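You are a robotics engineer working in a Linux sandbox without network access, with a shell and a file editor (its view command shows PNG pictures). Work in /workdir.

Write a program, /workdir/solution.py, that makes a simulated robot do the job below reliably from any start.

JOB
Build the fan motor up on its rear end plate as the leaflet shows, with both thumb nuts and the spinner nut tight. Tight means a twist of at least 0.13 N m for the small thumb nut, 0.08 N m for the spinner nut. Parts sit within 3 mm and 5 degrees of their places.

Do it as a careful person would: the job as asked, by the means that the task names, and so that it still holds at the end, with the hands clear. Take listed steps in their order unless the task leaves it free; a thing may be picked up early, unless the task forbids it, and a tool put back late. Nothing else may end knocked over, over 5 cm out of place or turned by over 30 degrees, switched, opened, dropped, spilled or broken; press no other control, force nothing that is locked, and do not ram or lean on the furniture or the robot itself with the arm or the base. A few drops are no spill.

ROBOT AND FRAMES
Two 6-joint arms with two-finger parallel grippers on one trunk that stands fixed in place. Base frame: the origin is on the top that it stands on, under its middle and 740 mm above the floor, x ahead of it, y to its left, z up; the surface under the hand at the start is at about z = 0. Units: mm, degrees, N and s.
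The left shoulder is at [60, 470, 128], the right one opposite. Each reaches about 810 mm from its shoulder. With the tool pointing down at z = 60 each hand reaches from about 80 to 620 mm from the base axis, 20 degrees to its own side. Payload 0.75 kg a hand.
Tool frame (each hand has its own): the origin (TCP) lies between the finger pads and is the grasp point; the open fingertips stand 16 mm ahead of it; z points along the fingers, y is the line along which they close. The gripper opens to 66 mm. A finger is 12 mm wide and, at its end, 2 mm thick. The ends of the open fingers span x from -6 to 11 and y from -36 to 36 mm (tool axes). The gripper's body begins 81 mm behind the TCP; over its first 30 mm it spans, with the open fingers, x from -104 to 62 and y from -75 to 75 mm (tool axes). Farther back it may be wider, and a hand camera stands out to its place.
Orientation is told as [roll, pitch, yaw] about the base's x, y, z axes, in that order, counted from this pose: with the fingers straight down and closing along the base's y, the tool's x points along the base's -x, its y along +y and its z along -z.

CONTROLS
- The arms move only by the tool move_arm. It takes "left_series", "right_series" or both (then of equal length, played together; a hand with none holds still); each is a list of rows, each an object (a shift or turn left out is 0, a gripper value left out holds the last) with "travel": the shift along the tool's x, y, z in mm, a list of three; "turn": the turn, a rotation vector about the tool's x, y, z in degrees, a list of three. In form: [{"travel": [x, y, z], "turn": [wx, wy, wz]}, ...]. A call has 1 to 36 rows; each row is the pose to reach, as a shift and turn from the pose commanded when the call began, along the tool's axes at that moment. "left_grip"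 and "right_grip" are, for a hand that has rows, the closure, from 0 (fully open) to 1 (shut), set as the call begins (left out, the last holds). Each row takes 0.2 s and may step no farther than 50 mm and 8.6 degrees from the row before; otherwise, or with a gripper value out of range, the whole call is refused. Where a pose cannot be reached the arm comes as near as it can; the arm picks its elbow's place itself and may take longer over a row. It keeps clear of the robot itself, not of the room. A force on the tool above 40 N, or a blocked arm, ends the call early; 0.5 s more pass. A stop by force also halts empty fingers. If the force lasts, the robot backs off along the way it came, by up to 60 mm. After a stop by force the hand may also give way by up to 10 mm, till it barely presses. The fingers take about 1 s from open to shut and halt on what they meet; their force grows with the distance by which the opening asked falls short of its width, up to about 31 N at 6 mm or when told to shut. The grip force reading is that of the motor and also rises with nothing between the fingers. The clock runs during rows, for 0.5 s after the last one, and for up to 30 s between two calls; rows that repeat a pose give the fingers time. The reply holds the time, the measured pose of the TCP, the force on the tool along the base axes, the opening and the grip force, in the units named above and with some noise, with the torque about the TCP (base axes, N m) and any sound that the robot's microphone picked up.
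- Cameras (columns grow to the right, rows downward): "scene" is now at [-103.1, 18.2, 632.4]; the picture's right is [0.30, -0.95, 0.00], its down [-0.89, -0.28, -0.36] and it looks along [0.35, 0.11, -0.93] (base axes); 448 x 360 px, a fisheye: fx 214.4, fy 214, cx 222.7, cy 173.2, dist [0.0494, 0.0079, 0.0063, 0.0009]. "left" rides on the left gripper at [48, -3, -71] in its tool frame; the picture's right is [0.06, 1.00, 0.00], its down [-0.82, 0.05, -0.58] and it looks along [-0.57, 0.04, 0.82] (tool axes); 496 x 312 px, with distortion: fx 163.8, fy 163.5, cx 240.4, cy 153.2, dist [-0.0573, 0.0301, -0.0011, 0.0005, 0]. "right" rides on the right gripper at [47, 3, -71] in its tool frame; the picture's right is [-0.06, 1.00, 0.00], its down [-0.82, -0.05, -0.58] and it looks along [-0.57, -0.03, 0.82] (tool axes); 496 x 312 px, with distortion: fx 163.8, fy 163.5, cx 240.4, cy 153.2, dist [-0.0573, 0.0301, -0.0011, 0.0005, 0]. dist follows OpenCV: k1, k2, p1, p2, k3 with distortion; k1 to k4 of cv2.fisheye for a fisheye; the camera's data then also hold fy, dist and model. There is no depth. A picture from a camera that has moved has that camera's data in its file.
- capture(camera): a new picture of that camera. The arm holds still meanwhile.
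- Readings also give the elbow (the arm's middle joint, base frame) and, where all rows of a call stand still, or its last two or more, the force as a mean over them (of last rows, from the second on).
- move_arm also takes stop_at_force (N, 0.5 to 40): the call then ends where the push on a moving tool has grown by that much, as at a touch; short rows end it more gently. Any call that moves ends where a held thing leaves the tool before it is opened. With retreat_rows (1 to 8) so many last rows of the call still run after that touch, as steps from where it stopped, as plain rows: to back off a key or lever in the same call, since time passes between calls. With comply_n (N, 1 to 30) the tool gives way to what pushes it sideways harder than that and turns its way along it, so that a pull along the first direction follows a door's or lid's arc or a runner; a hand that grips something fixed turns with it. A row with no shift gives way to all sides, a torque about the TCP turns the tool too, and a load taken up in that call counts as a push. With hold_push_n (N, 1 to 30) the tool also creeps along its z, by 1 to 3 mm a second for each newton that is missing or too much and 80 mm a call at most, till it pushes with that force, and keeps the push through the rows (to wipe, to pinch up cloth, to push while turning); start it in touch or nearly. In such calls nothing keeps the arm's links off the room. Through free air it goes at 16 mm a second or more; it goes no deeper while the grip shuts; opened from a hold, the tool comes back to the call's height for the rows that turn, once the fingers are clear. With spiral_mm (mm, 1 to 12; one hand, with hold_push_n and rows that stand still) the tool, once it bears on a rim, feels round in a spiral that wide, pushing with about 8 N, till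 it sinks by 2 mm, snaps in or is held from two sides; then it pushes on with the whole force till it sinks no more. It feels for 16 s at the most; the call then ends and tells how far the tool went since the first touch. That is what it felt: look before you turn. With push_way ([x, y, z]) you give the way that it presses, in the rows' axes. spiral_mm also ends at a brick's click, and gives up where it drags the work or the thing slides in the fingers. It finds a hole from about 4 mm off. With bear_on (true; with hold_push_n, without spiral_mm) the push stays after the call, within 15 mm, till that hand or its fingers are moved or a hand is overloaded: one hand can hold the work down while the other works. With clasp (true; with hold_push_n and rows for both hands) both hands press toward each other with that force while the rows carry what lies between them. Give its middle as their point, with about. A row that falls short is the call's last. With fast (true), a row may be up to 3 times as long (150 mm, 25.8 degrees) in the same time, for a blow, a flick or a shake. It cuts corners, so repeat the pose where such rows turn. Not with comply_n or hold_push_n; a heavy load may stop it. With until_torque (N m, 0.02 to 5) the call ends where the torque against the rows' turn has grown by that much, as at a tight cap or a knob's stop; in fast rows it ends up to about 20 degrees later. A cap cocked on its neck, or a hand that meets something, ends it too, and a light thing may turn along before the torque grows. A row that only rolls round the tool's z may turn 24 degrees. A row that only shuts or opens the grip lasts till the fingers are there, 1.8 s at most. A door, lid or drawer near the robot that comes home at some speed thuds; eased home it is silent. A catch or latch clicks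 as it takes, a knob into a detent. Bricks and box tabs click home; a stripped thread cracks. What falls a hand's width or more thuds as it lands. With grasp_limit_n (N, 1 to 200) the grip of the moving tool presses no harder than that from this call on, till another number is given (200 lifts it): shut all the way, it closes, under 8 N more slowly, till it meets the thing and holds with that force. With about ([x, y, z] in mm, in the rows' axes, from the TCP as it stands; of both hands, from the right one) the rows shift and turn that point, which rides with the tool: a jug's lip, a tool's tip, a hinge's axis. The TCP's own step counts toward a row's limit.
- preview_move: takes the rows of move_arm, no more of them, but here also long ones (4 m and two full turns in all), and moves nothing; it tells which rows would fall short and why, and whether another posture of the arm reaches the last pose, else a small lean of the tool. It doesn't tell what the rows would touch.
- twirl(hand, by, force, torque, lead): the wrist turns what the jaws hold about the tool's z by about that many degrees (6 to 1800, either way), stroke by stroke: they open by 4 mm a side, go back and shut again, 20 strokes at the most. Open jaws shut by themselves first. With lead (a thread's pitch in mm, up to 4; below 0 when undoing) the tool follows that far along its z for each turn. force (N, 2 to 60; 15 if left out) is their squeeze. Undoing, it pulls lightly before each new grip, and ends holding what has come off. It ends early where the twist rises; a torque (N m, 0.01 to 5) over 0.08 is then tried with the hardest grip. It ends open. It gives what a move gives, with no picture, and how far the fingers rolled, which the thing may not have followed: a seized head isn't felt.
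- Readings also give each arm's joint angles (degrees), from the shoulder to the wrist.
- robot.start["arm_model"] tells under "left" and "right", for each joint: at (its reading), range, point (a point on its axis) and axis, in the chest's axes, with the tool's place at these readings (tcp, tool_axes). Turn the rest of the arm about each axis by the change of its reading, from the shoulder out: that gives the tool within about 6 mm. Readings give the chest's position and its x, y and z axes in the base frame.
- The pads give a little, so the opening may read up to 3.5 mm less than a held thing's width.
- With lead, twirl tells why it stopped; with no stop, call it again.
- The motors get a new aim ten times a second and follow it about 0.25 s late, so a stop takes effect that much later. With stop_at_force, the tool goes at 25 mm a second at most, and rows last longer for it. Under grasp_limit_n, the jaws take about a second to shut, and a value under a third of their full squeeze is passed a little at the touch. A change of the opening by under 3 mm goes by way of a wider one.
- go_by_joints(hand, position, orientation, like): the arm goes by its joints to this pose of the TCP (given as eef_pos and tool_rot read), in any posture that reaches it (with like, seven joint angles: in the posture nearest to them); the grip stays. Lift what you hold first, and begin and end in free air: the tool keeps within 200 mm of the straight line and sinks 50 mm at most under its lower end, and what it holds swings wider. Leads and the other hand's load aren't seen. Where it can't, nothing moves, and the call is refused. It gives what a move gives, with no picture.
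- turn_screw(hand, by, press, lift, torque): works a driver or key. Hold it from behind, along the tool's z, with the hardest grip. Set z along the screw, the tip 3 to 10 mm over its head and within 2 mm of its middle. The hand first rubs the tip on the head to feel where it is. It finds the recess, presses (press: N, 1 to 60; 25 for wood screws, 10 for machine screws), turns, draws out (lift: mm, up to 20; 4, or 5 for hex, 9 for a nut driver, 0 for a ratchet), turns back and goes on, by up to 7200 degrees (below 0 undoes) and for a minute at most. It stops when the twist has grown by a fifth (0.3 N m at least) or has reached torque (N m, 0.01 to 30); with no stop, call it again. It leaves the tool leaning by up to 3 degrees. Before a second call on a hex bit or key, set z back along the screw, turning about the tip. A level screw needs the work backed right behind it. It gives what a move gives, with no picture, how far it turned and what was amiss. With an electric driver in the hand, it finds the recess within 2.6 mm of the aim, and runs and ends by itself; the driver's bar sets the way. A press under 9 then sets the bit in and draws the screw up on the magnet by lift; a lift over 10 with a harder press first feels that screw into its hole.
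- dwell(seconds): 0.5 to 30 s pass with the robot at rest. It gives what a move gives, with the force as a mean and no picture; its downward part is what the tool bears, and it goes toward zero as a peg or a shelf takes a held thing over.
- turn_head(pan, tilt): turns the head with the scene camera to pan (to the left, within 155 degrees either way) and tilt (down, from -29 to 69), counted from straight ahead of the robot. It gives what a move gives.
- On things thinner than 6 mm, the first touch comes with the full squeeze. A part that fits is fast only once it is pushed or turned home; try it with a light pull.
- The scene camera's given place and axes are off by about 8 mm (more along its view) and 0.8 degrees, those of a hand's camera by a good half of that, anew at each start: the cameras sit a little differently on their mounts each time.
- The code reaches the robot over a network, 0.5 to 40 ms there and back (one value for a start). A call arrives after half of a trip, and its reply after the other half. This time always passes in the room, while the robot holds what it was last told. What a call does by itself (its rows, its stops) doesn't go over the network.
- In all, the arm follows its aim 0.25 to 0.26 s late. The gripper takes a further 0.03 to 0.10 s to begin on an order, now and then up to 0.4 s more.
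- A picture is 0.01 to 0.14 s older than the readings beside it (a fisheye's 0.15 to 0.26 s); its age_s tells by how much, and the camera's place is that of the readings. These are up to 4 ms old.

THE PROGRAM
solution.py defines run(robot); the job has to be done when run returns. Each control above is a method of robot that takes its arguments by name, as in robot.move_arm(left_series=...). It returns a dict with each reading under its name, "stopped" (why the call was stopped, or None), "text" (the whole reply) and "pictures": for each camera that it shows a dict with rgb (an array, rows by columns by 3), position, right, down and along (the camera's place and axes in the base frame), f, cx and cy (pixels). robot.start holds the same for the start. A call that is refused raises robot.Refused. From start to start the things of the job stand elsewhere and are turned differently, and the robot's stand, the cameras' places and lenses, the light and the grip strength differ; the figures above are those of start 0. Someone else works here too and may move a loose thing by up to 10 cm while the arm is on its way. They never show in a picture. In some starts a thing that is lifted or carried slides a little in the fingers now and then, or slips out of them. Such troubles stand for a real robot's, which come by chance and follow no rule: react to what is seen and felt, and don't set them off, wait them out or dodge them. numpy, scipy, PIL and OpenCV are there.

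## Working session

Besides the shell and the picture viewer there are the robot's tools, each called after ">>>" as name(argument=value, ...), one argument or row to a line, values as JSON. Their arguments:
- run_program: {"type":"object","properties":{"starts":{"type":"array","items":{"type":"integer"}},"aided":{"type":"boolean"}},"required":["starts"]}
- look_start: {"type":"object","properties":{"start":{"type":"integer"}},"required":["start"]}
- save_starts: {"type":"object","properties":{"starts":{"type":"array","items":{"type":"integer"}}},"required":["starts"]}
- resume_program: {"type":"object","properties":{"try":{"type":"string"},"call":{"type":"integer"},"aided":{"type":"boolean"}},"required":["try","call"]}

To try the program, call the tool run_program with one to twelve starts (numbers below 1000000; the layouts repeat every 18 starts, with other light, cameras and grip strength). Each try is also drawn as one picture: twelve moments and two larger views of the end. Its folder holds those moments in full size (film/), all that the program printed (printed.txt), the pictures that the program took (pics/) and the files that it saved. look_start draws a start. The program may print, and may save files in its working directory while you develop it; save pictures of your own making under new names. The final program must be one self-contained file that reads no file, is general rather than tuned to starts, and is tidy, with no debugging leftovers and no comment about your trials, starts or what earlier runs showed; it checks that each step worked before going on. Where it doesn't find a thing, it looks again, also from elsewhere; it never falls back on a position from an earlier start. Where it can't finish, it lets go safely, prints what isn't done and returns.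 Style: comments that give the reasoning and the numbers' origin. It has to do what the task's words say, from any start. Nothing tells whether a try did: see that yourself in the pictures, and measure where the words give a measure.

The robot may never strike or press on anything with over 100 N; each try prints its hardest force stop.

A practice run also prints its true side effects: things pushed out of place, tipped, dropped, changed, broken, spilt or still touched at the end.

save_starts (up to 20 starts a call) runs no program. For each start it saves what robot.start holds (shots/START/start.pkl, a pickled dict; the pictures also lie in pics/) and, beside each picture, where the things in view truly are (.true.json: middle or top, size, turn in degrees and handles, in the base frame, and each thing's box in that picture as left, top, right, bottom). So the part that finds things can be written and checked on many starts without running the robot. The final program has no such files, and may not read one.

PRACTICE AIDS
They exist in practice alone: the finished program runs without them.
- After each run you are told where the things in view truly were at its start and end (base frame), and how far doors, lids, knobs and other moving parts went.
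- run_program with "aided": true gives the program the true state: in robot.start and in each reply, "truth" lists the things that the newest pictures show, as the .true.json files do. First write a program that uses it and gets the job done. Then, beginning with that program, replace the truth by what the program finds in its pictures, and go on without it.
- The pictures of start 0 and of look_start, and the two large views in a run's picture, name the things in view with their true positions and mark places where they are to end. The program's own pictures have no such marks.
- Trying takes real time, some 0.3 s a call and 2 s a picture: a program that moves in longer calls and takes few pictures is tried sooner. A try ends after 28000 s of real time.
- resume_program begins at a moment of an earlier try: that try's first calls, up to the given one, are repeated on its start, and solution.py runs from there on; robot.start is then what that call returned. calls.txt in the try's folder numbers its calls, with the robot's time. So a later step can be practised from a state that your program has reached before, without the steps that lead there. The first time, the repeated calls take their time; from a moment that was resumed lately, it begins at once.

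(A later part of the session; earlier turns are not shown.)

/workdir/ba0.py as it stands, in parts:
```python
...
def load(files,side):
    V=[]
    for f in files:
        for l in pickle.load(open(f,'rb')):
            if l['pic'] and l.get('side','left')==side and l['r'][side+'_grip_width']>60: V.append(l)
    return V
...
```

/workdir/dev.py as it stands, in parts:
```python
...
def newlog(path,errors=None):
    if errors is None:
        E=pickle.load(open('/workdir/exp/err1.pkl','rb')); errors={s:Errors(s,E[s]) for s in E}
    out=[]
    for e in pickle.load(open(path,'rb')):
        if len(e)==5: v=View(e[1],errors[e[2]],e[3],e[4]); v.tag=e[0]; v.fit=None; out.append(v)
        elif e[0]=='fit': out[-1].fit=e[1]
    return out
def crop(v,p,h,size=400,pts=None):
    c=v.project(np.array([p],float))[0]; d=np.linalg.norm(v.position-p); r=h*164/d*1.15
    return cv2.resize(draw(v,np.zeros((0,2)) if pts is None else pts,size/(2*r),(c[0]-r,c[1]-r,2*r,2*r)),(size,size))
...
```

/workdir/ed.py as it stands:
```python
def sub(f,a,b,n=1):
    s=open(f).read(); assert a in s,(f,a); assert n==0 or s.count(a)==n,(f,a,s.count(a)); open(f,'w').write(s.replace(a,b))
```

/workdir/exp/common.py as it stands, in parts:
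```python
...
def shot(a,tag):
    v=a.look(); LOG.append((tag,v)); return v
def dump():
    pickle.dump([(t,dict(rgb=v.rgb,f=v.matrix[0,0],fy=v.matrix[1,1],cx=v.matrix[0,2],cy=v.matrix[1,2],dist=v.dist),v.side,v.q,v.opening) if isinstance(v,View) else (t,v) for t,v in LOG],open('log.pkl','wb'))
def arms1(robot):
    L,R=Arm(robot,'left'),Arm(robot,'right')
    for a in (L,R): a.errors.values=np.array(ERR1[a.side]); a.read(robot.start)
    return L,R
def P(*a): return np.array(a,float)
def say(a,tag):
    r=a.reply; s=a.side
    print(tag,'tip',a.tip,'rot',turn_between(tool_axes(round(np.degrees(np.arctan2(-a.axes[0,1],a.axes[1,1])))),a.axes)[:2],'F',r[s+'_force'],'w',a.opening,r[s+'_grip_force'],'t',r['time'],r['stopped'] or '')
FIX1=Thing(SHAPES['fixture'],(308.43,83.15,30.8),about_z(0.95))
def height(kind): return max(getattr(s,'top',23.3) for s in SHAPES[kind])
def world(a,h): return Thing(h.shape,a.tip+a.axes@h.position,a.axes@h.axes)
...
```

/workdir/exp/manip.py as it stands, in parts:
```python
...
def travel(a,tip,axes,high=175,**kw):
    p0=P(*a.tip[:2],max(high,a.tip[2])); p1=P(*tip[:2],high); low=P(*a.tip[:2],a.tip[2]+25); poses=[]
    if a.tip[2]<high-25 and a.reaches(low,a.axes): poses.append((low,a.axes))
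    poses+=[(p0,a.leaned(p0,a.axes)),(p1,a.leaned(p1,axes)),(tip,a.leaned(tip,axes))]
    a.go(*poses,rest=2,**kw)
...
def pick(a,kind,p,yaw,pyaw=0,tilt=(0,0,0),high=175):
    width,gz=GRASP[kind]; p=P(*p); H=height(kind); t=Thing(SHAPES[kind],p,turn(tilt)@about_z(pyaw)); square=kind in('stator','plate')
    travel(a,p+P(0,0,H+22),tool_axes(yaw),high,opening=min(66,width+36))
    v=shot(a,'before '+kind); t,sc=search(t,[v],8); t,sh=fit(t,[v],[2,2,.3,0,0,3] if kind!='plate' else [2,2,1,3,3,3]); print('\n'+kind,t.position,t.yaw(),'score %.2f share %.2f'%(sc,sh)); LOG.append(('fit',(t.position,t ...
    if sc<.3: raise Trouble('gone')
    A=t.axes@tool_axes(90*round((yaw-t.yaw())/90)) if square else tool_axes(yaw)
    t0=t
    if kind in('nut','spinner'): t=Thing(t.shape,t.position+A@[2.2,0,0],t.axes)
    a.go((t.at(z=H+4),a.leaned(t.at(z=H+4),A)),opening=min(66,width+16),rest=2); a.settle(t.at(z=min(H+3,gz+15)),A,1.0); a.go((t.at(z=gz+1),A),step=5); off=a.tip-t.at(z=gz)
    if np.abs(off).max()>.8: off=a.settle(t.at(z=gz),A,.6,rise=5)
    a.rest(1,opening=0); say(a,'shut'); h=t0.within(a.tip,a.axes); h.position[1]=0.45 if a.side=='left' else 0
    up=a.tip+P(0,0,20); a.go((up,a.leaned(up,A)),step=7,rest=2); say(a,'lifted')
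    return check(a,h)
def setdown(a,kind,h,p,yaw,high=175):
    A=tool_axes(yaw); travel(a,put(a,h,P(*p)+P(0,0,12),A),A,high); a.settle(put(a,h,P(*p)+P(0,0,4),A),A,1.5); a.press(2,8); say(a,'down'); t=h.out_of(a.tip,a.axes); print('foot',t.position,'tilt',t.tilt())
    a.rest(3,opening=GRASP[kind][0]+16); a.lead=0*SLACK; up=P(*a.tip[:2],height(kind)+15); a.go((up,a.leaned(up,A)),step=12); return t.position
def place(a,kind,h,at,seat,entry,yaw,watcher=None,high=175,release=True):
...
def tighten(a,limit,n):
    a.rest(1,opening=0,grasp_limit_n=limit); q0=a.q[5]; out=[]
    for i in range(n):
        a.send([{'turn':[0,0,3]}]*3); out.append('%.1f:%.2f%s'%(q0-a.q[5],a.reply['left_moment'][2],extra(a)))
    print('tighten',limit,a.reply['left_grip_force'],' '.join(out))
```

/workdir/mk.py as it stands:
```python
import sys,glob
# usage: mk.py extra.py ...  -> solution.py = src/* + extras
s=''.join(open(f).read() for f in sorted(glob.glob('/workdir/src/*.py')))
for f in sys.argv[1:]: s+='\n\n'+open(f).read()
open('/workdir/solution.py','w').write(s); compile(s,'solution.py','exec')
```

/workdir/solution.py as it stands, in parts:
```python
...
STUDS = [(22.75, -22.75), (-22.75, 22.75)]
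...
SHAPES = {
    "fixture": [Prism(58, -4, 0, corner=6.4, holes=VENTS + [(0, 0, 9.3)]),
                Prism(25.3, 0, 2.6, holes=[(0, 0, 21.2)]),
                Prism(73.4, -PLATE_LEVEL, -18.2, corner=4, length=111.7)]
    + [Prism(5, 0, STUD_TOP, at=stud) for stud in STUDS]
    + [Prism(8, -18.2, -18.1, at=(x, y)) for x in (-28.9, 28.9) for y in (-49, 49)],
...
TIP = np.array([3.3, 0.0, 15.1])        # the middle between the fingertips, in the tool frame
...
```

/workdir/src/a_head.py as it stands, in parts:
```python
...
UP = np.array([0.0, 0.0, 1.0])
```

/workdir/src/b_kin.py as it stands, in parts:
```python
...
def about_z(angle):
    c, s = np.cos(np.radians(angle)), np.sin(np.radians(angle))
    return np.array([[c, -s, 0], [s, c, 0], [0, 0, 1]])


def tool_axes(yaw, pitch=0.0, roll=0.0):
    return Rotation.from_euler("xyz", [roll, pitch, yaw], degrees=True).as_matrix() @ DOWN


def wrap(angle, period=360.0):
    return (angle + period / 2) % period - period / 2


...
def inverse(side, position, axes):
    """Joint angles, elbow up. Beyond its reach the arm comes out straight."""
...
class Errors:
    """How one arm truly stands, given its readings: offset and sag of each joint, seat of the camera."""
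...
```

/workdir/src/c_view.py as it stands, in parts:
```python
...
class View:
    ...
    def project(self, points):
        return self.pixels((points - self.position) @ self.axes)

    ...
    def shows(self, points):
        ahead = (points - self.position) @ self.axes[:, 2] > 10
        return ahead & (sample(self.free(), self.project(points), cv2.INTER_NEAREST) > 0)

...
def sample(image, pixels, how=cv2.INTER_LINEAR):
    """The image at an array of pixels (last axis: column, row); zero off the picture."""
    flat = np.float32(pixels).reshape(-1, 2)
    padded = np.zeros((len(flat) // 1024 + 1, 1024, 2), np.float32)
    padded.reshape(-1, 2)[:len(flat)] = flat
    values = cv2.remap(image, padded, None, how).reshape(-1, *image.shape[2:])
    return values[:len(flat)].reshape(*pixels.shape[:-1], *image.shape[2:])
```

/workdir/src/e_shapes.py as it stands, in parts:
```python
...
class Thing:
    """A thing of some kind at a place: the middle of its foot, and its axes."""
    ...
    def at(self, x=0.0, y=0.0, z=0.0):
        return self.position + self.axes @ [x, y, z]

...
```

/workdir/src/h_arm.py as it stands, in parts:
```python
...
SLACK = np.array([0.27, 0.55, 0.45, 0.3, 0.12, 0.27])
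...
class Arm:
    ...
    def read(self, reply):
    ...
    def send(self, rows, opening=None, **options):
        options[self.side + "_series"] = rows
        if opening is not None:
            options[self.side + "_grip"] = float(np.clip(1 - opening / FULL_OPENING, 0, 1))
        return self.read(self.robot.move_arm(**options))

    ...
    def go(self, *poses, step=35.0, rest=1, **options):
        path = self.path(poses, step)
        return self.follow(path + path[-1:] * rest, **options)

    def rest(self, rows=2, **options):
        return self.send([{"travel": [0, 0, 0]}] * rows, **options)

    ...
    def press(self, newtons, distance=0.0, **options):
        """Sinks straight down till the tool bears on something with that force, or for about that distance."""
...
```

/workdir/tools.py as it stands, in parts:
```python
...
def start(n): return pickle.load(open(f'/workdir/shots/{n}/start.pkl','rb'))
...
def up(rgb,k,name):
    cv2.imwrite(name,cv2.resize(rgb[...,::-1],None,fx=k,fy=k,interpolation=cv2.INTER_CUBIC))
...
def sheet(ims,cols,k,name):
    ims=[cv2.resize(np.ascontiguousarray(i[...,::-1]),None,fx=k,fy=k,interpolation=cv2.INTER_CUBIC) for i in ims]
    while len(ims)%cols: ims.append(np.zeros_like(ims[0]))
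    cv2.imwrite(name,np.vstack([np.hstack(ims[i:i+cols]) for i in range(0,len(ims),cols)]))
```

```bash
cd /workdir && sed -n 120,160p runs/016_start1/calls.txt | tr '\n' ';'; ls runs/016_start1/pics | tail -12; grep -n "^TIP" runs/016_start1/solution.py; tail -1 runs/016_start1/printed.txt | cut -c1-100
```

```text
120 216.9 s move_arm;121 216.9 s capture;122 220.1 s move_arm;123 220.1 s capture;124 222.1 s move_arm;125 224.0 s move_arm;126 225.9 s move_arm;127 229.1 s move_arm;128 231.2 s move_arm;129 236.1 s move_arm;130 236.2 s capture;131 237.5 s move_arm;132 239.1 s move_arm;133 239.1 s capture;134 242.5 s move_arm;135 242.5 s capture;136 243.7 s move_arm;137 245.6 s move_arm;138 247.0 s move_arm;139 248.9 s move_arm;140 250.8 s move_arm;141 252.8 s move_arm;142 253.9 s move_arm;143 255.4 s move_arm;144 255.5 s capture;145 263.3 s move_arm;146 263.3 s capture;147 265.3 s move_arm;148 266.9 s move_arm;149 266.9 s capture;150 271.2 s move_arm;151 271.3 s capture;152 273.6 s move_arm;153 273.6 s capture;154 273.7 s capture;155 276.6 s move_arm;156 276.6 s capture;157 279.6 s move_arm;158 280.5 s move_arm;159 281.6 s move_arm;160 282.7 s move_arm;183_right.json
183_right.png
184_left.json
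184_left.png
186_left.json
186_left.png
232_left.json
232_left.png
236_left.json
236_left.png
239_right.json
239_right.png
570:TIP = np.array([3.3, 0.0, 15.1])        # the middle between the fingertips, in the tool frame
tighten 200 31.0 2.6:0.06 5.3:0.07 8.4:0.03 11.3:0.07 14.6:0.07 17.5:0.06 20.7:0.04 23.5:0.07 26.8:0
```

View /workdir/runs/016_start1/film.png

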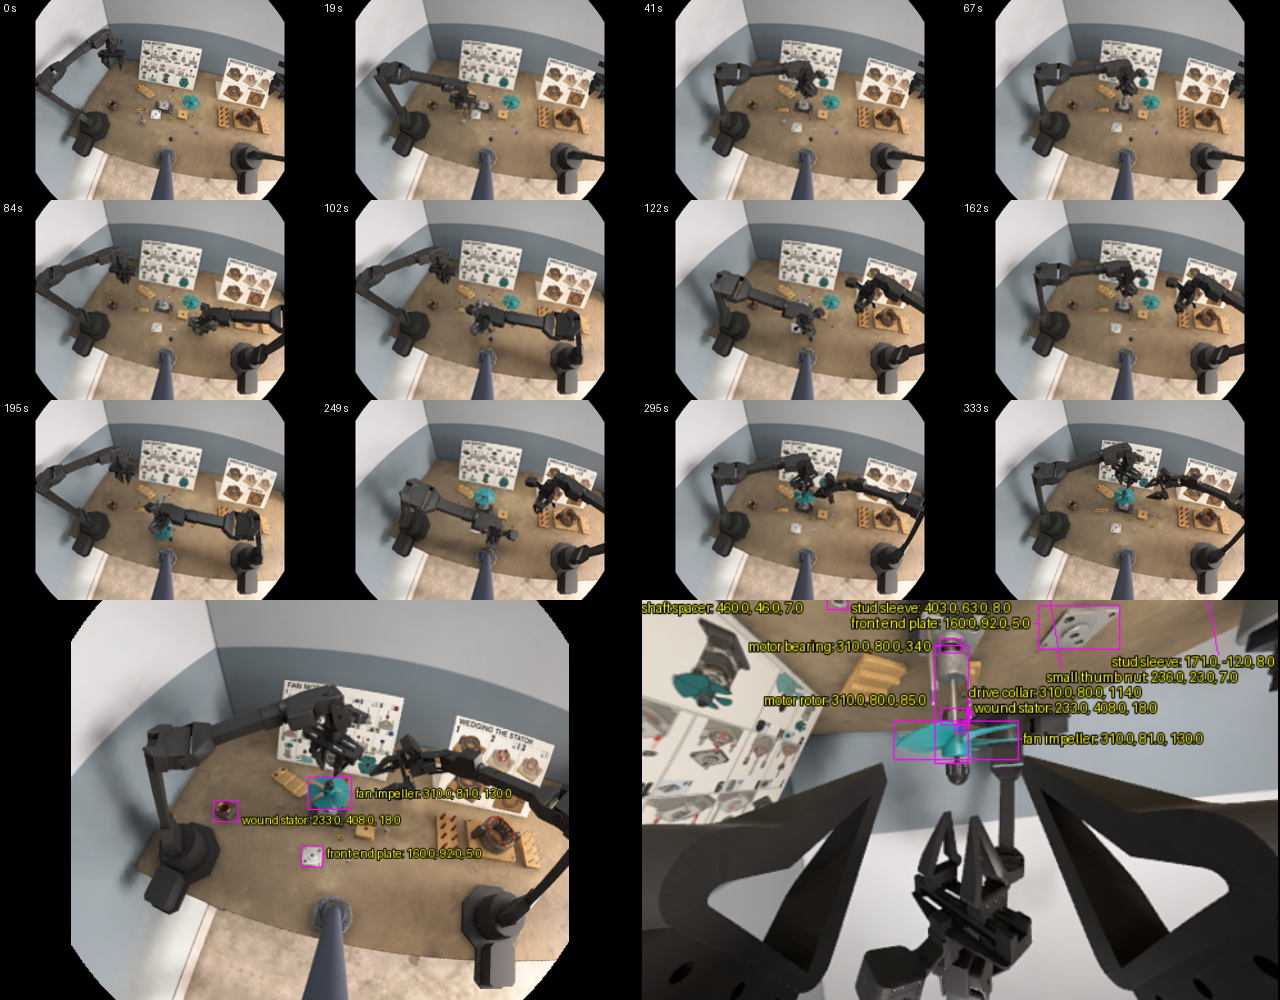

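```bash
cd /workdir && python - <<'E'
from ed import sub
sub('exp/common.py',"FIX1=Thing(SHAPES['fixture'],","SHAPES=dict(fixture=FIXTURE,bearing=BEARING,sleeve=SLEEVE,stator=STATOR,rotor=ROTOR,spacer=SPACER,plate=PLATE,washer=WASHER,nut=NUT,collar=COLLAR,impeller=IMPELLER,spinner=SPINNER)\nFIX1=Thing(SHAPES['fixture'],")
E
cat > exp/t.py <<'E'
def extra(a): return ' | '.join(l for l in a.reply['text'].split('\n') if not l.startswith(('left_','right_','chest','head','time','left joints','right joints')))[:110]
def gap(v,centre,z):
    an=np.radians(np.arange(0,360,2.)); pts=np.c_[centre[0]+50*np.cos(an),centre[1]+50*np.sin(an),0*an+z]; ok=v.shows(pts)
    c=sample(v.rgb,v.project(pts)).astype(float); teal=(c[:,1]>c[:,0]*1.15)*1.
    return np.degrees(np.angle((np.exp(5j*an)*(teal[ok].mean()-teal))[ok].sum()))/5
def run(robot):
    L,R=arms1(robot)
    def tr(tag,cam='right'):
        T={}
        for c in (cam,'left'):
            r=robot.capture(camera=c); t=r.get('truth',[]); t=t['things'] if isinstance(t,dict) else t
            T.update({x['name']:x for x in t})
        print(tag,'q5 %.0f'%L.q[5],'tip',L.tip-FIX1.position,'m',L.reply['left_moment'][2],'|',' '.join('%s %.0f z%.0f'%(k[-6:],T[k]['yaw'],T[k]['foot_top_z'][0]) for k in('motor rotor','drive collar','fan impeller','spinner nut') if k in T),extra(L))
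    def roll(d,**kw):
        n=int(np.ceil(abs(d)/24)); L.send([{'turn':[0,0,d*i/n]} for i in range(1,n+1)]+[{'turn':[0,0,d]}],**kw)
    def back(d):
        L.rest(3,opening=32); roll(-d/2); roll(-d/2); L.rest(1,opening=0,grasp_limit_n=20)
    try:
        R.go((P(330,-200,200),tool_axes(100)),(P(330,-70,130),about_z(100)@tool_axes(0,-62)),rest=2,opening=0); tr('start')
        roll(96); tr('free'); roll(96,hold_push_n=3); tr('push3'); roll(96,hold_push_n=15); tr('push15'); back(288); tr('back')
        g=gap(shot(L,'gap'),FIX1.position,130); g=-80+wrap(g+80,72); print('gap',g)
        out=about_z(g)[:,0]; AR=about_z(g+180)@tool_axes(0,-62); tip=FIX1.at(z=95)+48*out
        R.read(L.reply); R.go((tip-70*AR[:,2],AR),rest=2); R.go((tip,AR),step=10,rest=2); tr('blocked')
        for n in range(9):
            if n<2:
                for i in range(3): roll(96,**({'hold_push_n':10} if n==1 else {})); tr('b%d'%n)
            else:
                roll(144,until_torque=.2); s=L.reply['stopped']
                if not s: roll(144,until_torque=.2); s=L.reply['stopped']
                tr('b%d'%n)
                if s: break
            back(288)
    finally: dump()
E
python mk.py exp/common.py exp/t.py
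```

```text
(no output)
```

>>> resume_program(
  try="016_start1",
  call=148,
  aided=true,
)

```text
start 1: the program ran to its end; ended at 396 s after 105 calls; force stops 0; side effects: none; picture: runs/018_start1/film.png
truly, at the start (base frame, mm): motor bearing middle [256.0, 190.0, 21.0], turned -78.0 degrees; motor bearing middle [246.0, 243.0, 21.0], turned -78.0 degrees; stud sleeve middle [293.0, -113.0, 8.0], turned 32.0 degrees; stud sleeve middle [303.0, 238.0, 8.0], turned -110.0 degrees; stud sleeve middle [171.0, -12.0, 8.0], turned 135.0 degrees; stud sleeve middle [403.0, 63.0, 8.0], turned -2.0 degrees; wound stator middle [233.0, 408.0, 18.0], turned 82.0 degrees; motor rotor middle [172.0, 173.0, 64.0], turned -126.0 degrees; shaft spacer middle [460.0, 46.0, 7.0], turned 66.0 degrees; front end plate middle [244.0, 116.0, 9.0], turned -172.0 degrees; fibre washer middle [449.0, 275.0, 18.0], turned -118.0 degrees; fibre washer middle [418.0, 292.0, 18.0], turned -118.0 degrees; drive collar middle [182.0, -146.0, 5.0], turned 83.0 degrees; fan impeller middle [392.0, -91.0, 11.0], turned 106.0 degrees; small thumb nut middle [236.0, 23.0, 7.0], turned 53.0 degrees; small thumb nut middle [218.0, -117.0, 7.0], turned -163.0 degrees
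truly, at the end (base frame, mm): motor bearing middle [310.0, 80.0, 34.0], turned 140.0 degrees; motor bearing middle [245.0, 243.0, 21.0], turned -78.0 degrees; stud sleeve middle [293.0, -113.0, 8.0], turned 32.0 degrees; stud sleeve middle [303.0, 238.0, 8.0], turned -110.0 degrees; stud sleeve middle [403.0, 63.0, 8.0], turned -2.0 degrees; wound stator middle [233.0, 408.0, 18.0], turned 82.0 degrees; motor rotor middle [310.0, 80.0, 85.0], turned -126.0 degrees; front end plate middle [158.0, 87.0, 5.0], turned 177.0 degrees; fibre washer middle [449.0, 275.0, 18.0], turned -118.0 degrees; fibre washer middle [418.0, 292.0, 18.0], turned -118.0 degrees; drive collar middle [475.0, 214.0, 5.0], turned 102.0 degrees; fan impeller middle [151.0, 50.0, 17.0], turned 170.0 degrees; small thumb nut middle [236.0, 23.0, 7.0], turned 53.0 degrees; small thumb nut middle [218.0, -117.0, 7.0], turned -163.0 degrees; spinner nut middle [154.0, 77.0, 27.0], turned -100.0 degrees; rotor block middle [275.0, -45.0, 13.0], turned -90.0 degrees
start q5 144 tip [ -6.27  -3.11 126.64] m -0.03 |  rotor -170 z21 collar 102 z0 peller 166 z-2 er nut 145 z148 stops so far: 1
free q5 49 tip [ -9.63   1.1  126.39] m 0.06 |  rotor 177 z19 collar 102 z0 peller 166 z-2 er nut 50 z148 stops so far: 1
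push3 q5 -47 tip [ -6.77   5.32 126.14] m 0.08 |  rotor 94 z19 collar 102 z0 peller 166 z-2 er nut -46 z148 stops so far: 1
push15 q5 -143 tip [ -1.71  -2.3  125.52] m 0.15 |  rotor 27 z20 collar 102 z0 peller 166 z-2 er nut -141 z146 stops so far: 1
back q5 144 tip [ -7.35  -1.02 109.87] m 0.03 |  rotor 27 z20 collar 102 z0 peller 170 z-2 er nut -100 z12 stops so far: 1
gap -72.0
blocked q5 144 tip [ -7.35  -1.02 109.87] m 0.03 |  rotor 27 z20 collar 102 z0 peller 170 z-2 er nut -100 z12 stops so far: 1
b0 q5 49 tip [ -9.95   3.92 109.84] m 0.07 |  rotor -73 z20 collar 102 z0 peller 170 z-2 er nut -100 z12 stops so far: 1
b0 q5 -44 tip [ 39.1   39.54 111.01] m -0.06 |  rotor -126 z21 collar 102 z0 peller 170 z-2 er nut -100 z12 stops so far: 1 | stopped in row 5 (left hand): the held thing left the tool; the commanded pose is now the me
b0 q5 -139 tip [ 43.28  36.6  111.26] m 0.06 |  rotor -126 z21 collar 102 z0 peller 170 z-2 er nut -100 z12 stops so far: 1
b1 q5 53 tip [35.17 33.56 94.33] m 0.1 |  rotor -126 z21 collar 102 z0 peller 170 z-2 er nut -100 z12 stops so far: 1
b1 q5 -43 tip [39.59 36.41 73.5 ] m 0.06 |  rotor -126 z21 collar 102 z0 peller 170 z-2 er nut -100 z12 stops so far: 1
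b1 q5 -139 tip [43.36 31.33 52.54] m 0.1 |  rotor -126 z21 collar 102 z0 peller 170 z-2 er nut -100 z12 stops so far: 1
b2 q5 -139 tip [43.99 33.47 49.16] m 0.1 |  rotor -126 z21 collar 102 z0 peller 170 z-2 er nut -100 z12 stops so far: 1
b3 q5 -140 tip [43.72 33.46 48.87] m 0.06 |  rotor -126 z21 collar 102 z0 peller 170 z-2 er nut -100 z12 stops so far: 1
b4 q5 -139 tip [44.16 33.29 48.16] m 0.09 |  rotor -126 z21 collar 102 z0 peller 170 z-2 er nut -100 z12 stops so far: 1
b5 q5 -140 tip [43.78 33.57 47.87] m 0.04 |  rotor -126 z21 collar 102 z0 peller 170 z-2 er nut -100 z12 stops so far: 1
b6 q5 -139 tip [44.52 33.92 47.57] m 0.06 |  rotor -126 z21 collar 102 z0 peller 170 z-2 er nut -100 z12 stops so far: 1
b7 q5 -139 tip [44.   34.49 47.69] m 0.06 |  rotor -126 z21 collar 102 z0 peller 170 z-2 er nut -100 z12 stops so far: 1
b8 q5 -139 tip [43.43 34.49 47.3 ] m 0.05 |  rotor -126 z21 collar 102 z0 peller 170 z-2 er nut -100 z12 stops so far: 1
```

```bash
cd /workdir && python - <<'E'
from dev import *
from ed import sub
import re
E,_=pickle.load(open('exp/cal1.pkl','rb'))
s=open('exp/common.py').read()
s=re.sub(r"ERR1=.*\n","ERR1="+repr({k:np.round(v,4).tolist() for k,v in E.items()})+"\n",s)
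s=s.replace("(308.43,83.15,30.8),about_z(0.95)","(308.75,83.55,30.26),about_z(0.8)").replace("def height(kind): return max(getattr(s,'top',23.3) for s in SHAPES[kind])","def height(kind): return SHAPES[kind].height")
open('exp/common.py','w').write(s)
sub('exp/manip.py','Thing(t.shape,','Thing(t.kind,')
for f in pickle.load(open('exp/found1.pkl','rb')): print(f[0],f[1])
E
cat > exp/t.py <<'E'
def extra(a): return ' | '.join(l for l in a.reply['text'].split('\n') if not l.startswith(('left_','right_','chest','head','time','left joints','right joints','stops so')))[:110]
def gap(v,centre,z):
    an=np.radians(np.arange(0,360,2.)); pts=np.c_[centre[0]+50*np.cos(an),centre[1]+50*np.sin(an),0*an+z]; ok=v.shows(pts)
    c=sample(v.rgb,v.project(pts)).astype(float); teal=(c[:,1]>c[:,0]*1.15)*1.
    return np.degrees(np.angle((np.exp(5j*an)*(teal[ok].mean()-teal))[ok].sum()))/5
def run(robot):
    L,R=arms1(robot); S=STUDS; C=(0,0)
    def truth(cams):
        T={}
        for c in cams:
            r=robot.capture(camera=c); t=r.get('truth',[]); t=t['things'] if isinstance(t,dict) else t
            T.update({x['name']:x for x in t})
        return T
    def tr(tag):
        T=truth(('right','left'))
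        print(tag,'q5 %.0f'%L.q[5],'tcp',L.tip-L.axes@(TIP*[1,1,0])-FIX1.position,'m',L.reply['left_moment'][2],'|',' '.join('%s %.0f z%.0f'%(k[-6:],T[k]['yaw'],T[k]['foot_top_z'][0]) for k in('motor rotor','drive collar','fan impeller','spinner nut') if k in T),extra(L)); return T
    def roll(d,**kw):
        n=int(np.ceil(abs(d)/24)); L.send([{'turn':[0,0,d*i/n]} for i in range(1,n+1)]+[{'turn':[0,0,d]}],**kw)
    def back():
        L.rest(3,opening=32); roll(L.q[5]-144); L.rest(1,opening=0,grasp_limit_n=30)
    def ferry(kind,p,to,yaw=0):
        travel(L,P(300,300,175),tool_axes(0)); R.go((P(300,-150,175),tool_axes(60)))
        p=setdown(R,kind,pick(R,kind,p,yaw),to,60); travel(R,P(250,-200,175),tool_axes(60)); return p
    try:
        place(L,'bearing',pick(L,'bearing',(253.5,193,17.5),12),C,0,3,-45)
        place(L,'rotor',pick(L,'rotor',(169.2,173.8,0),0),C,-8.5,8,-45,high=205)
        place(L,'collar',pick(L,'collar',ferry('collar',(183.6,-144.7,0),(150,50,0)),-45),C,80,118.5,-45)
        place(L,'impeller',pick(L,'impeller',ferry('impeller',(393.3,-86.5,0),(150,55,0)),-45),C,89,118.5,-45)
        h=pick(L,'spinner',(112.6,-4.6,0),-90); travel(L,FIX1.at(z=160),tool_axes(90))
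        g=gap(shot(L,'gap'),FIX1.position,130); g=-80+wrap(g+80,72); print('gap',g)
        out=about_z(g)[:,0]; AR=about_z(g+180)@tool_axes(0,-62); tip=FIX1.at(z=95)+48*out
        R.go((P(330,-200,200),tool_axes(g+180)),(tip-70*AR[:,2],AR),opening=0,rest=2); shot(R,'side'); R.go((tip,AR),step=10,rest=2); tr('blocked')
        h,A=place(L,'spinner',h,C,112,118.5,90,release=False); L.press(3,10); say(L,'spinner on'); tr('on'); shot(R,'side')
        for n in range(14):
            if n<3:
                for i in range(3): roll(96,hold_push_n=(3,10,18)[n]); T=tr('b%d'%n)
                if T.get('spinner nut',{'foot_top_z':[0]})['foot_top_z'][0]>146.5: roll(-288); tr('rev'); continue
            else:
                roll(144,until_torque=.2); s=L.reply['stopped']
                if not s: roll(144,until_torque=.2); s=L.reply['stopped']
                tr('b%d'%n)
                if s: break
            shot(R,'side'); back()
        back(); tighten(L,200,30); tr('end'); L.rest(3,opening=40); L.lead=0*SLACK; L.go((L.tip+P(0,0,50),L.axes),step=15); shot(L,'end')
    finally: dump()
E
python mk.py exp/common.py exp/manip.py exp/t.py
```

```text
rear end plate [308.75  83.55  30.26]
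stator [227.39 410.86   1.15]
impeller [392.86 -86.26   1.17]
rotor [169.13 174.26   0.51]
front end plate [243.16 118.63   6.05]
spinner nut [112.98  -3.61   1.06]
bearing [253.71 193.14  17.53]
bearing [241.81 245.83  16.51]
blue collar [ 183.49 -144.02    0.76]
red spacer [460.65  51.81  -1.13]
thumb nut [235.53  25.29   0.4 ]
thumb nut [ 219.63 -114.59    0.37]
washer [413.51 297.88  17.18]
washer [445.48 281.57  16.82]
sleeve [401.37  67.51   0.08]
sleeve [170.76 -10.07   0.06]
sleeve [300.05 241.55   0.62]
sleeve [ 293.87 -109.88   -0.69]
```

>>> run_program(
  starts=[1],
  aided=true,
)

```text
start 1: the program ran to its end; ended at 451 s after 324 calls; force stops 0; side effects: fm impeller is still touched; picture: runs/019_start1/film.png
truly, at the start (base frame, mm): motor bearing middle [256.0, 190.0, 21.0], turned -78.0 degrees; motor bearing middle [246.0, 243.0, 21.0], turned -78.0 degrees; stud sleeve middle [293.0, -113.0, 8.0], turned 32.0 degrees; stud sleeve middle [303.0, 238.0, 8.0], turned -110.0 degrees; stud sleeve middle [171.0, -12.0, 8.0], turned 135.0 degrees; stud sleeve middle [403.0, 63.0, 8.0], turned -2.0 degrees; wound stator middle [233.0, 408.0, 18.0], turned 82.0 degrees; motor rotor middle [172.0, 173.0, 64.0], turned -126.0 degrees; shaft spacer middle [460.0, 46.0, 7.0], turned 66.0 degrees; front end plate middle [244.0, 116.0, 9.0], turned -172.0 degrees; fibre washer middle [449.0, 275.0, 18.0], turned -118.0 degrees; fibre washer middle [418.0, 292.0, 18.0], turned -118.0 degrees; drive collar middle [182.0, -146.0, 5.0], turned 83.0 degrees; fan impeller middle [392.0, -91.0, 11.0], turned 106.0 degrees; small thumb nut middle [236.0, 23.0, 7.0], turned 53.0 degrees; small thumb nut middle [218.0, -117.0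, 7.0], turned -163.0 degrees
truly, at the end (base frame, mm): motor bearing middle [310.0, 79.0, 36.0], turned -129.0 degrees; motor bearing middle [245.0, 243.0, 21.0], turned -78.0 degrees; stud sleeve middle [303.0, 238.0, 8.0], turned -110.0 degrees; wound stator middle [233.0, 408.0, 18.0], turned 82.0 degrees; motor rotor middle [304.0, 70.0, 86.0], turned -33.0 degrees; shaft spacer middle [460.0, 46.0, 7.0], turned 66.0 degrees; front end plate middle [244.0, 116.0, 9.0], turned -172.0 degrees; fibre washer middle [449.0, 275.0, 18.0], turned -118.0 degrees; fibre washer middle [418.0, 292.0, 18.0], turned -118.0 degrees; drive collar middle [301.0, 65.0, 115.0], turned -79.0 degrees; fan impeller middle [299.0, 62.0, 130.0], turned 155.0 degrees; spinner nut middle [296.0, 57.0, 156.0], turned -43.0 degrees; rotor block middle [275.0, -45.0, 13.0], turned -90.0 degrees; bearing rest middle [251.0, 217.0, 9.0], turned -78.0 degrees; parts rest middle [410.0, 240.0, 9.0], turned -118.0 degrees; fan motor leaflet middle [598.0, 113.0, 133.0], turned -92.0 degrees
8 collar 127 z105 peller 147 z88 er nut -38 z137 
b0 q5 -144 tcp [ -0.35  -0.36 120.4 ] m 0.11 |  rotor 157 z21 collar 121 z110 peller 166 z119 er nut -137 z146 
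b1 q5 48 tcp [  2.11  -1.26 101.29] m 0.04 |  rotor 148 z19 collar 122 z107 peller -173 z99 er nut 169 z142 
b1 q5 -45 tcp [45.45 25.94 94.81] m 1.7 |  rotor 149 z19 collar 134 z108 peller -143 z105 er nut 175 z145 
b1 q5 -144 tcp [27.83 12.72 90.97] m 0.15 |  rotor 148 z20 collar 131 z108 peller -110 z113 er nut -177 z145 
b2 q5 49 tcp [ 11.32 -11.73 103.66] m 0.53 |  rotor 174 z21 collar 165 z99 peller -68 z73 er nut -177 z129 
b2 q5 -39 tcp [44.85 18.6  95.72] m -0.05 |  rotor 136 z19 collar 109 z107 peller -139 z101 er nut 147 z143 stopped in row 5 (left hand): the held thing left the tool; the commanded pose is now the measured one
b2 q5 -133 tcp [49.51  7.99 86.8 ] m 0.15 |  rotor 134 z20 collar 95 z109 peller -174 z113 er nut 145 z145 
b3 q5 -144 tcp [52.25 12.88 76.87] m 0.1 |  rotor 133 z19 collar 93 z107 peller -177 z103 er nut 120 z142 
b4 q5 -143 tcp [58.62 18.19 76.75] m 0.12 |  rotor 135 z19 peller 148 z106 er nut 35 z142 
b5 q5 -144 tcp [54.24 15.17 76.07] m 0.09 |  rotor 90 z19 collar 27 z108 peller 96 z104 er nut -35 z142 
b6 q5 -143 tcp [49.71 12.72 74.99] m 0.06 |  rotor 66 z19 collar -10 z108 peller 42 z107 er nut -81 z142 
b7 q5 -143 tcp [52.15 13.33 76.07] m 0.17 |  rotor 46 z19 collar -58 z107 peller -11 z101 er nut -124 z140 
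b8 q5 -144 tcp [51.89 13.64 75.09] m 0.13 |  rotor 32 z19 collar -108 z107 peller -82 z103 er nut -168 z141 
b9 q5 -144 tcp [51.05 13.99 76.31] m 0.11 |  rotor 22 z20 collar -164 z107 peller -155 z104 er nut 154 z140 
b10 q5 -144 tcp [51.48 13.55 75.8 ] m 0.13 |  rotor 4 z19 collar 142 z107 peller 133 z102 er nut 114 z141 
b11 q5 -144 tcp [52.17 13.11 75.36] m 0.11 |  rotor -1 z19 collar 94 z107 peller 62 z100 er nut 79 z140 
b12 q5 -144 tcp [51.68 14.42 75.4 ] m 0.12 |  rotor -18 z18 collar 43 z107 peller -10 z100 er nut 34 z140 
b13 q5 -144 tcp [51.99 11.93 76.87] m 0.08 |  rotor -25 z18 collar -9 z107 peller -83 z103 er nut -1 z140 
tighten 200 24.2 2.1:0.12 5.0:0.12 7.6:0.16 11.0:0.09 13.8:0.14 17.0:0.09 20.0:0.08 23.0:0.06 25.9:0.06 29.2:0.05 32.4:0.01 34.9:0.03 38.1:0.02 41.2:0.02 44.1:-0.01 47.5:-0.05 50.2:-0.01 53.3:0.03 56.5:0.03 59.2:0.06 62.3:0.03 65.2:0.02 68.1:0.09 71.0:0.10 74.3:0.09 77.4:0.11 80.3:0.13 83.0:0.10 86.1:0.07 89.1:0.11
end q5 55 tcp [55.51 17.7  74.61] m 0.11 |  rotor -35 z20 collar -78 z107 peller 166 z105 er nut -45 z142
```

```bash
cd /workdir; grep -n -A14 "^spinner \[" runs/019_start1/printed.txt | cut -c1-250; grep "^b0\|^on\|^rev" runs/019_start1/printed.txt | cut -c1-250; python - <<'E'
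from dev import *
E,_=pickle.load(open('exp/cal1.pkl','rb')); V=newlog('runs/019_start1/log.pkl',{s:Errors(s,E[s]) for s in E})
S=[v for v in V if v.tag=='side']
sheet([crop(v,(308,83,130),60) for v in S[:8]],4,.8,'v/a.png')
E
```

```text
64:spinner [111.03  -8.89   0.15] 0.00014636365918655524 score 0.66 share 0.75
65-shut tip [109.91  -6.03   2.18] rot [0.24 0.24] F [0.3, 2.5, 2.9] w 22.8 31.1 t 226.3 
66-lifted tip [112.56  -5.63  20.03] rot [ 0.17 -0.56] F [0.6, 0.0, -3.3] w 22.8 30.8 t 227.9 
67-held in hand [-3.19  0.23  1.94] moved [-0.32 -0.22 -0.08] tilt [-0.    0.41 -0.01] share 0.57
68-gap -72.58564397787548
69-blocked q5 142 tcp [  1.28   3.   162.83] m -0.13 |  rotor -172 z21 collar 144 z110 peller 167 z117 er nut 145 z191 
70-over in hand [-3.14  0.28  1.96] moved [0.05 0.05 0.02] tilt [-0.   -0.16  0.01] share 0.59
71-foot [-0.78 -0.3   4.7 ]
72-spinner on tip [308.41  78.74 149.18] rot [-0.38 -0.21] F [1.2, -2.0, 9.6] w 22.8 30.8 t 255.8 
73-on q5 143 tcp [  0.1   -1.51 118.9 ] m -0.05 |  rotor -172 z21 collar 146 z109 peller 169 z117 er nut 146 z147 
74-b0 q5 48 tcp [  0.02  -0.98 118.61] m 0.09 |  rotor 174 z21 collar 142 z110 peller 169 z118 er nut 51 z147 
75-b0 q5 -44 tcp [ 35.24  26.41 116.2 ] m 1.93 |  rotor 163 z18 collar 127 z105 peller 147 z88 er nut -38 z137 
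76-b0 q5 -144 tcp [ -0.35  -0.36 120.4 ] m 0.11 |  rotor 157 z21 collar 121 z110 peller 166 z119 er nut -137 z146 
77-b1 q5 48 tcp [  2.11  -1.26 101.29] m 0.04 |  rotor 148 z19 collar 122 z107 peller -173 z99 er nut 169 z142 
78-b1 q5 -45 tcp [45.45 25.94 94.81] m 1.7 |  rotor 149 z19 collar 134 z108 peller -143 z105 er nut 175 z145 
on q5 143 tcp [  0.1   -1.51 118.9 ] m -0.05 |  rotor -172 z21 collar 146 z109 peller 169 z117 er nut 146 z147 
b0 q5 48 tcp [  0.02  -0.98 118.61] m 0.09 |  rotor 174 z21 collar 142 z110 peller 169 z118 er nut 51 z147 
b0 q5 -44 tcp [ 35.24  26.41 116.2 ] m 1.93 |  rotor 163 z18 collar 127 z105 peller 147 z88 er nut -38 z137 
b0 q5 -144 tcp [ -0.35  -0.36 120.4 ] m 0.11 |  rotor 157 z21 collar 121 z110 peller 166 z119 er nut -137 z146 
```

View /workdir/v/a.png

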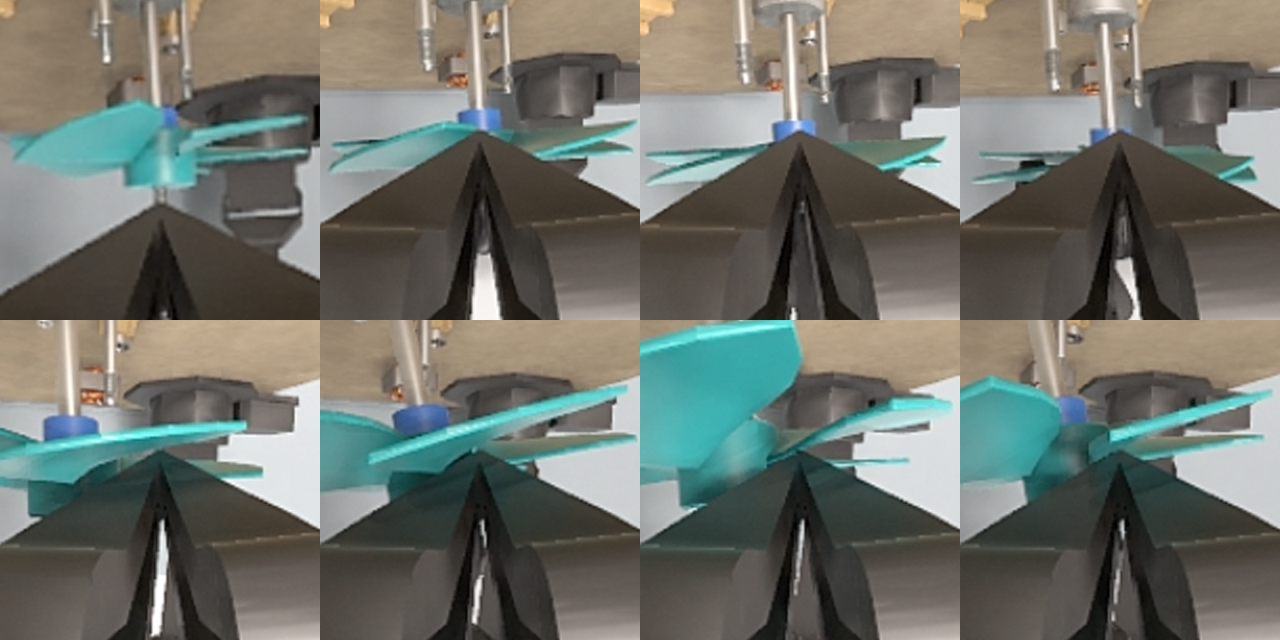

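```bash
cd /workdir
python - <<'E'
s=open('exp/t.py').read()
a=s.index("        g=gap(shot(L,'gap')"); b=s.index("    finally")
s=s[:a]+'''        R.go((P(330,-200,200),tool_axes(-80)),(FIX1.at(10,-125,120),about_z(-80)@tool_axes(0,70)),opening=0,rest=2); print(R.q)
        h,A=place(L,'spinner',h,C,112,118.5,90,release=False); L.press(3,10); say(L,'spinner on'); tr('on'); shot(R,'side')
        for i in range(3): roll(96,hold_push_n=3); tr('free push3')
        for i in range(3): roll(-96)
        tr('rev')
        for i in range(3): roll(96,hold_push_n=3); T=tr('free push3')
        g=gap(shot(L,'gap'),FIX1.position,130); g=-80+wrap(g+80,72); print('gap',g)
        out=about_z(g)[:,0]; AR=about_z(g)@tool_axes(0,70); tip=FIX1.at(z=95)+48*out
        R.read(L.reply); R.go((tip-50*AR[:,2],AR),rest=2); shot(R,'side'); R.go((tip,AR),step=10,rest=2); tr('blocked'); print(R.q,R.tip-tip)
        for i in range(3): roll(-96)
        tr('rev')
        for n in range(14):
            if n<2:
                for i in range(3): roll(96,**({'hold_push_n':3} if n==0 else {})); T=tr('b%d'%n)
            else:
                roll(288,until_torque=.25,**({'hold_push_n':8} if n==4 else {})); s=L.reply['stopped']; tr('b%d'%n)
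                if s: break
            shot(R,'side'); back()
        back(); tighten(L,200,30); tr('end'); shot(R,'side'); L.rest(3,opening=40); L.lead=0*SLACK; L.go((L.tip+P(0,0,50),L.axes),step=15); shot(L,'end')
'''+s[b:]
s=s.replace("for c in cams:","for c in cams[:1]:")
open('exp/t.py','w').write(s)
E
python mk.py exp/common.py exp/manip.py exp/t.py; python - <<'E'
from dev import *
for y in (30,83,190):
  for g in (-116,-80,-44):
    A=about_z(g)@tool_axes(0,70); tip=np.array([310,y,125])+48*about_z(g)[:,0]; print(y,g,A[:,2],A[:,0],inverse('right',tip-A@TIP,A))
A=tool_axes(-80); print(inverse('right',np.array([330,-200,200])-A@TIP,A))
print([ (j['range']) for j in start(1)['arm_model']['right']['joints']] if 'joints' in start(1)['arm_model']['right'] else start(1)['arm_model']['right'])
E
```

```text
30 -116 [ 0.41  0.84 -0.34] [0.15 0.31 0.94] [ 63.05   8.48 128.73 178.06  27.22   1.4 ]
30 -80 [-0.16  0.93 -0.34] [-0.06  0.34  0.94] [ 40.63  19.84 110.5   93.48  54.11  54.06]
30 -44 [-0.68  0.65 -0.34] [-0.25  0.24  0.94] [36.98 45.73 63.55 68.18 91.5  68.84]
83 -116 [ 0.41  0.84 -0.34] [0.15 0.31 0.94] [  66.93   15.33  117.99 -173.06   23.45   -5.37]
83 -80 [-0.16  0.93 -0.34] [-0.06  0.34  0.94] [ 46.08  25.21 101.26  94.06  49.58  58.62]
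83 -44 [-0.68  0.65 -0.34] [-0.25  0.24  0.94] [41.22 54.45 46.74 69.47 90.6  77.86]
190 -116 [ 0.41  0.84 -0.34] [0.15 0.31 0.94] [  72.22   30.23   92.32 -147.67   14.54  -28.66]
190 -80 [-0.16  0.93 -0.34] [-0.06  0.34  0.94] [54.53 38.82 76.57 87.74 42.1  73.87]
190 -44 [-0.68  0.65 -0.34] [-0.25  0.24  0.94] [48.35 72.81 11.23 69.87 89.85 96.41]
[ 44.63   3.87  87.52   0.    88.61 124.63]
{'at': [0.12, -19.02, 0.0, 91.06, -0.11, 108.99, -0.28], 'range': [[-175.0, 175.0], [-104.0, 70.0], [0.0, 0.0], [2.0, 178.0], [-175.0, 175.0], [-105.0, 126.0], [-175.0, 175.0]], 'point': [[60.0, -470.0, -48.0], [60.0, -470.0, 0.0], [60.0, -470.0, 0.0], [18.5, -470.1, 303.1], [208.8, -469.7, 364.7], [303.9, -469.5, 395.6], [302.0, -469.7, 290.9]], 'axis': [[0.0, 0.0, 1.0], [-0.002, 1.0, 0.0], [0.0, 0.0, 0.0], [-0.002, 1.0, 0.0], [0.9513, 0.0019, 0.3084], [-0.0015, 1.0, -0.0018], [-0.0179, -0.0018, -0.9998]], 'slides': [False, False, False, False, False, False, False], 'tcp': [300.4, -469.9, 195.9], 'tool_axes': [[-0.9998, -0.0055, 0.0171], [-0.0056, 1.0, -0.0017], [-0.0171, -0.0018, -0.9999]]}
```

```bash
cd /workdir && python - <<'E'
from ed import sub
sub('exp/t.py',"AR=about_z(g)@tool_axes(0,70)","AR=about_z(np.clip(g,-90,-55))@tool_axes(0,70)")
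E
python mk.py exp/common.py exp/manip.py exp/t.py
```

```text
(no output)
```

>>> run_program(
  starts=[1],
  aided=true,
)

```text
start 1: the program ran to its end; ended at 496 s after 320 calls; force stops 0; side effects: none; picture: runs/020_start1/film.png
truly, at the start (base frame, mm): motor bearing middle [256.0, 190.0, 21.0], turned -78.0 degrees; motor bearing middle [246.0, 243.0, 21.0], turned -78.0 degrees; stud sleeve middle [293.0, -113.0, 8.0], turned 32.0 degrees; stud sleeve middle [303.0, 238.0, 8.0], turned -110.0 degrees; stud sleeve middle [171.0, -12.0, 8.0], turned 135.0 degrees; stud sleeve middle [403.0, 63.0, 8.0], turned -2.0 degrees; wound stator middle [233.0, 408.0, 18.0], turned 82.0 degrees; motor rotor middle [172.0, 173.0, 64.0], turned -126.0 degrees; shaft spacer middle [460.0, 46.0, 7.0], turned 66.0 degrees; front end plate middle [244.0, 116.0, 9.0], turned -172.0 degrees; fibre washer middle [449.0, 275.0, 18.0], turned -118.0 degrees; fibre washer middle [418.0, 292.0, 18.0], turned -118.0 degrees; drive collar middle [182.0, -146.0, 5.0], turned 83.0 degrees; fan impeller middle [392.0, -91.0, 11.0], turned 106.0 degrees; small thumb nut middle [236.0, 23.0, 7.0], turned 53.0 degrees; small thumb nut middle [218.0, -117.0, 7.0], turned -163.0 degrees
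truly, at the end (base frame, mm): motor bearing middle [245.0, 243.0, 21.0], turned -78.0 degrees; stud sleeve middle [303.0, 238.0, 8.0], turned -110.0 degrees; wound stator middle [233.0, 408.0, 18.0], turned 82.0 degrees; motor rotor middle [307.0, 79.0, 85.0], turned 67.0 degrees; shaft spacer middle [460.0, 46.0, 7.0], turned 66.0 degrees; front end plate middle [244.0, 116.0, 9.0], turned -172.0 degrees; fibre washer middle [418.0, 292.0, 18.0], turned -118.0 degrees; fan impeller middle [304.0, 78.0, 130.0], turned -68.0 degrees; small thumb nut middle [236.0, 23.0, 7.0], turned 53.0 degrees; small thumb nut middle [218.0, -117.0, 7.0], turned -163.0 degrees; spinner nut middle [302.0, 77.0, 155.0], turned -157.0 degrees; rotor block middle [275.0, -45.0, 13.0], turned -90.0 degrees; bearing rest middle [251.0, 217.0, 9.0], turned -78.0 degrees; parts rest middle [410.0, 240.0, 9.0], turned -118.0 degrees; fan motor leaflet middle [598.0, 113.0, 133.0], turned -92.0 degrees; wide wedge block middle [315.0, -315.0, 9.0], turned -90.0 degrees
push3 q5 -144 tcp [ -0.76   0.32 119.23] m 0.1 |  rotor 95 z21 peller 73 z117 er nut -142 z146 
gap -96.46525916635878
blocked q5 -144 tcp [ -0.76   0.32 119.23] m 0.1 |  rotor 95 z21 peller 73 z117 er nut -142 z146 
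[ 51.09  19.95 110.03 107.29  40.24  47.48] [ 0.77 -0.19  1.6 ]
rev q5 143 tcp [ -0.34   0.93 119.82] m -0.05 |  rotor 97 z21 peller 76 z118 er nut 145 z147 
b0 q5 48 tcp [ -0.12   0.18 119.7 ] m 0.08 |  rotor 96 z21 peller 75 z118 er nut 50 z147 
b0 q5 -48 tcp [ -0.77   0.59 119.43] m 0.07 |  rotor 92 z21 peller 71 z118 er nut -46 z146 
b0 q5 -144 tcp [ -0.47   0.52 119.13] m 0.1 |  rotor 88 z21 peller 68 z116 er nut -142 z146 
b1 q5 48 tcp [ -0.93   0.85 113.28] m 0.05 |  rotor 54 z21 peller 60 z116 er nut 122 z146 
b1 q5 -48 tcp [  0.12   0.86 113.26] m 0.11 |  rotor 51 z21 peller 59 z116 er nut 26 z146 
b1 q5 -144 tcp [ -0.18  -0.   113.05] m 0.08 |  rotor 39 z21 peller 51 z115 er nut -69 z146 
b2 q5 -144 tcp [ -0.24   0.93 111.88] m 0.11 |  rotor 7 z21 peller 47 z115 er nut 4 z145 
b3 q5 -144 tcp [ -0.87   1.3  111.21] m 0.09 |  rotor -20 z21 peller 42 z116 er nut 78 z144 
b4 q5 -144 tcp [  1.4   -1.77 110.62] m 0.19 |  rotor -40 z21 peller 28 z116 er nut 150 z144 
b5 q5 -144 tcp [ -1.83  -0.14 101.18] m 0.09 |  rotor -8 z18 peller 72 z98 er nut -150 z140 
b6 q5 -144 tcp [ -1.77  -0.24 102.57] m 0.11 |  rotor 28 z20 peller -115 z101 er nut -110 z140 
b7 q5 -144 tcp [  0.9    1.12 101.75] m 0.11 |  rotor 32 z19 peller -66 z102 er nut -106 z140 
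b8 q5 -144 tcp [ -2.44  -2.12 104.32] m 0.06 |  rotor 33 z19 peller -27 z106 er nut -11 z140 
b9 q5 -144 tcp [  0.99   0.89 102.24] m 0.09 |  rotor 57 z19 collar -47 z107 peller 89 z106 er nut 59 z141 
b10 q5 -144 tcp [  1.52   1.36 102.75] m 0.1 |  rotor 55 z19 peller 66 z103 er nut 1 z140 
b11 q5 -144 tcp [ -3.61  -0.98 102.18] m 0.08 |  rotor 58 z19 collar -19 z107 peller 127 z101 er nut 53 z140 
b12 q5 -144 tcp [ -0.73  -0.4  101.66] m 0.09 |  rotor 56 z20 peller -77 z102 er nut 52 z142 
b13 q5 -144 tcp [  0.4    2.06 102.39] m 0.08 |  rotor 84 z19 collar 113 z107 peller -57 z102 er nut 22 z140 
tighten 200 24.0 1.9:0.04 5.2:0.03 8.2:0.07 11.0:0.10 14.1:0.10 17.2:0.07 20.2:0.07 23.3:0.11 26.2:0.07 28.9:0.08 32.2:0.07 35.1:0.07 38.2:0.12 41.2:0.10 44.1:0.09 47.0:0.07 50.3:0.09 53.3:0.00 56.3:0.11 59.2:0.04 62.3:0.06 65.1:0.05 67.9:0.05 71.0:0.10 73.6:0.20 76.9:0.18 80.0:0.18 83.0:0.17 85.5:0.14 88.8:0.10
end q5 55 tcp [ 12.57  12.82 103.82] m 0.1 |  rotor 68 z20 peller -67 z109 er nut -128 z142
```

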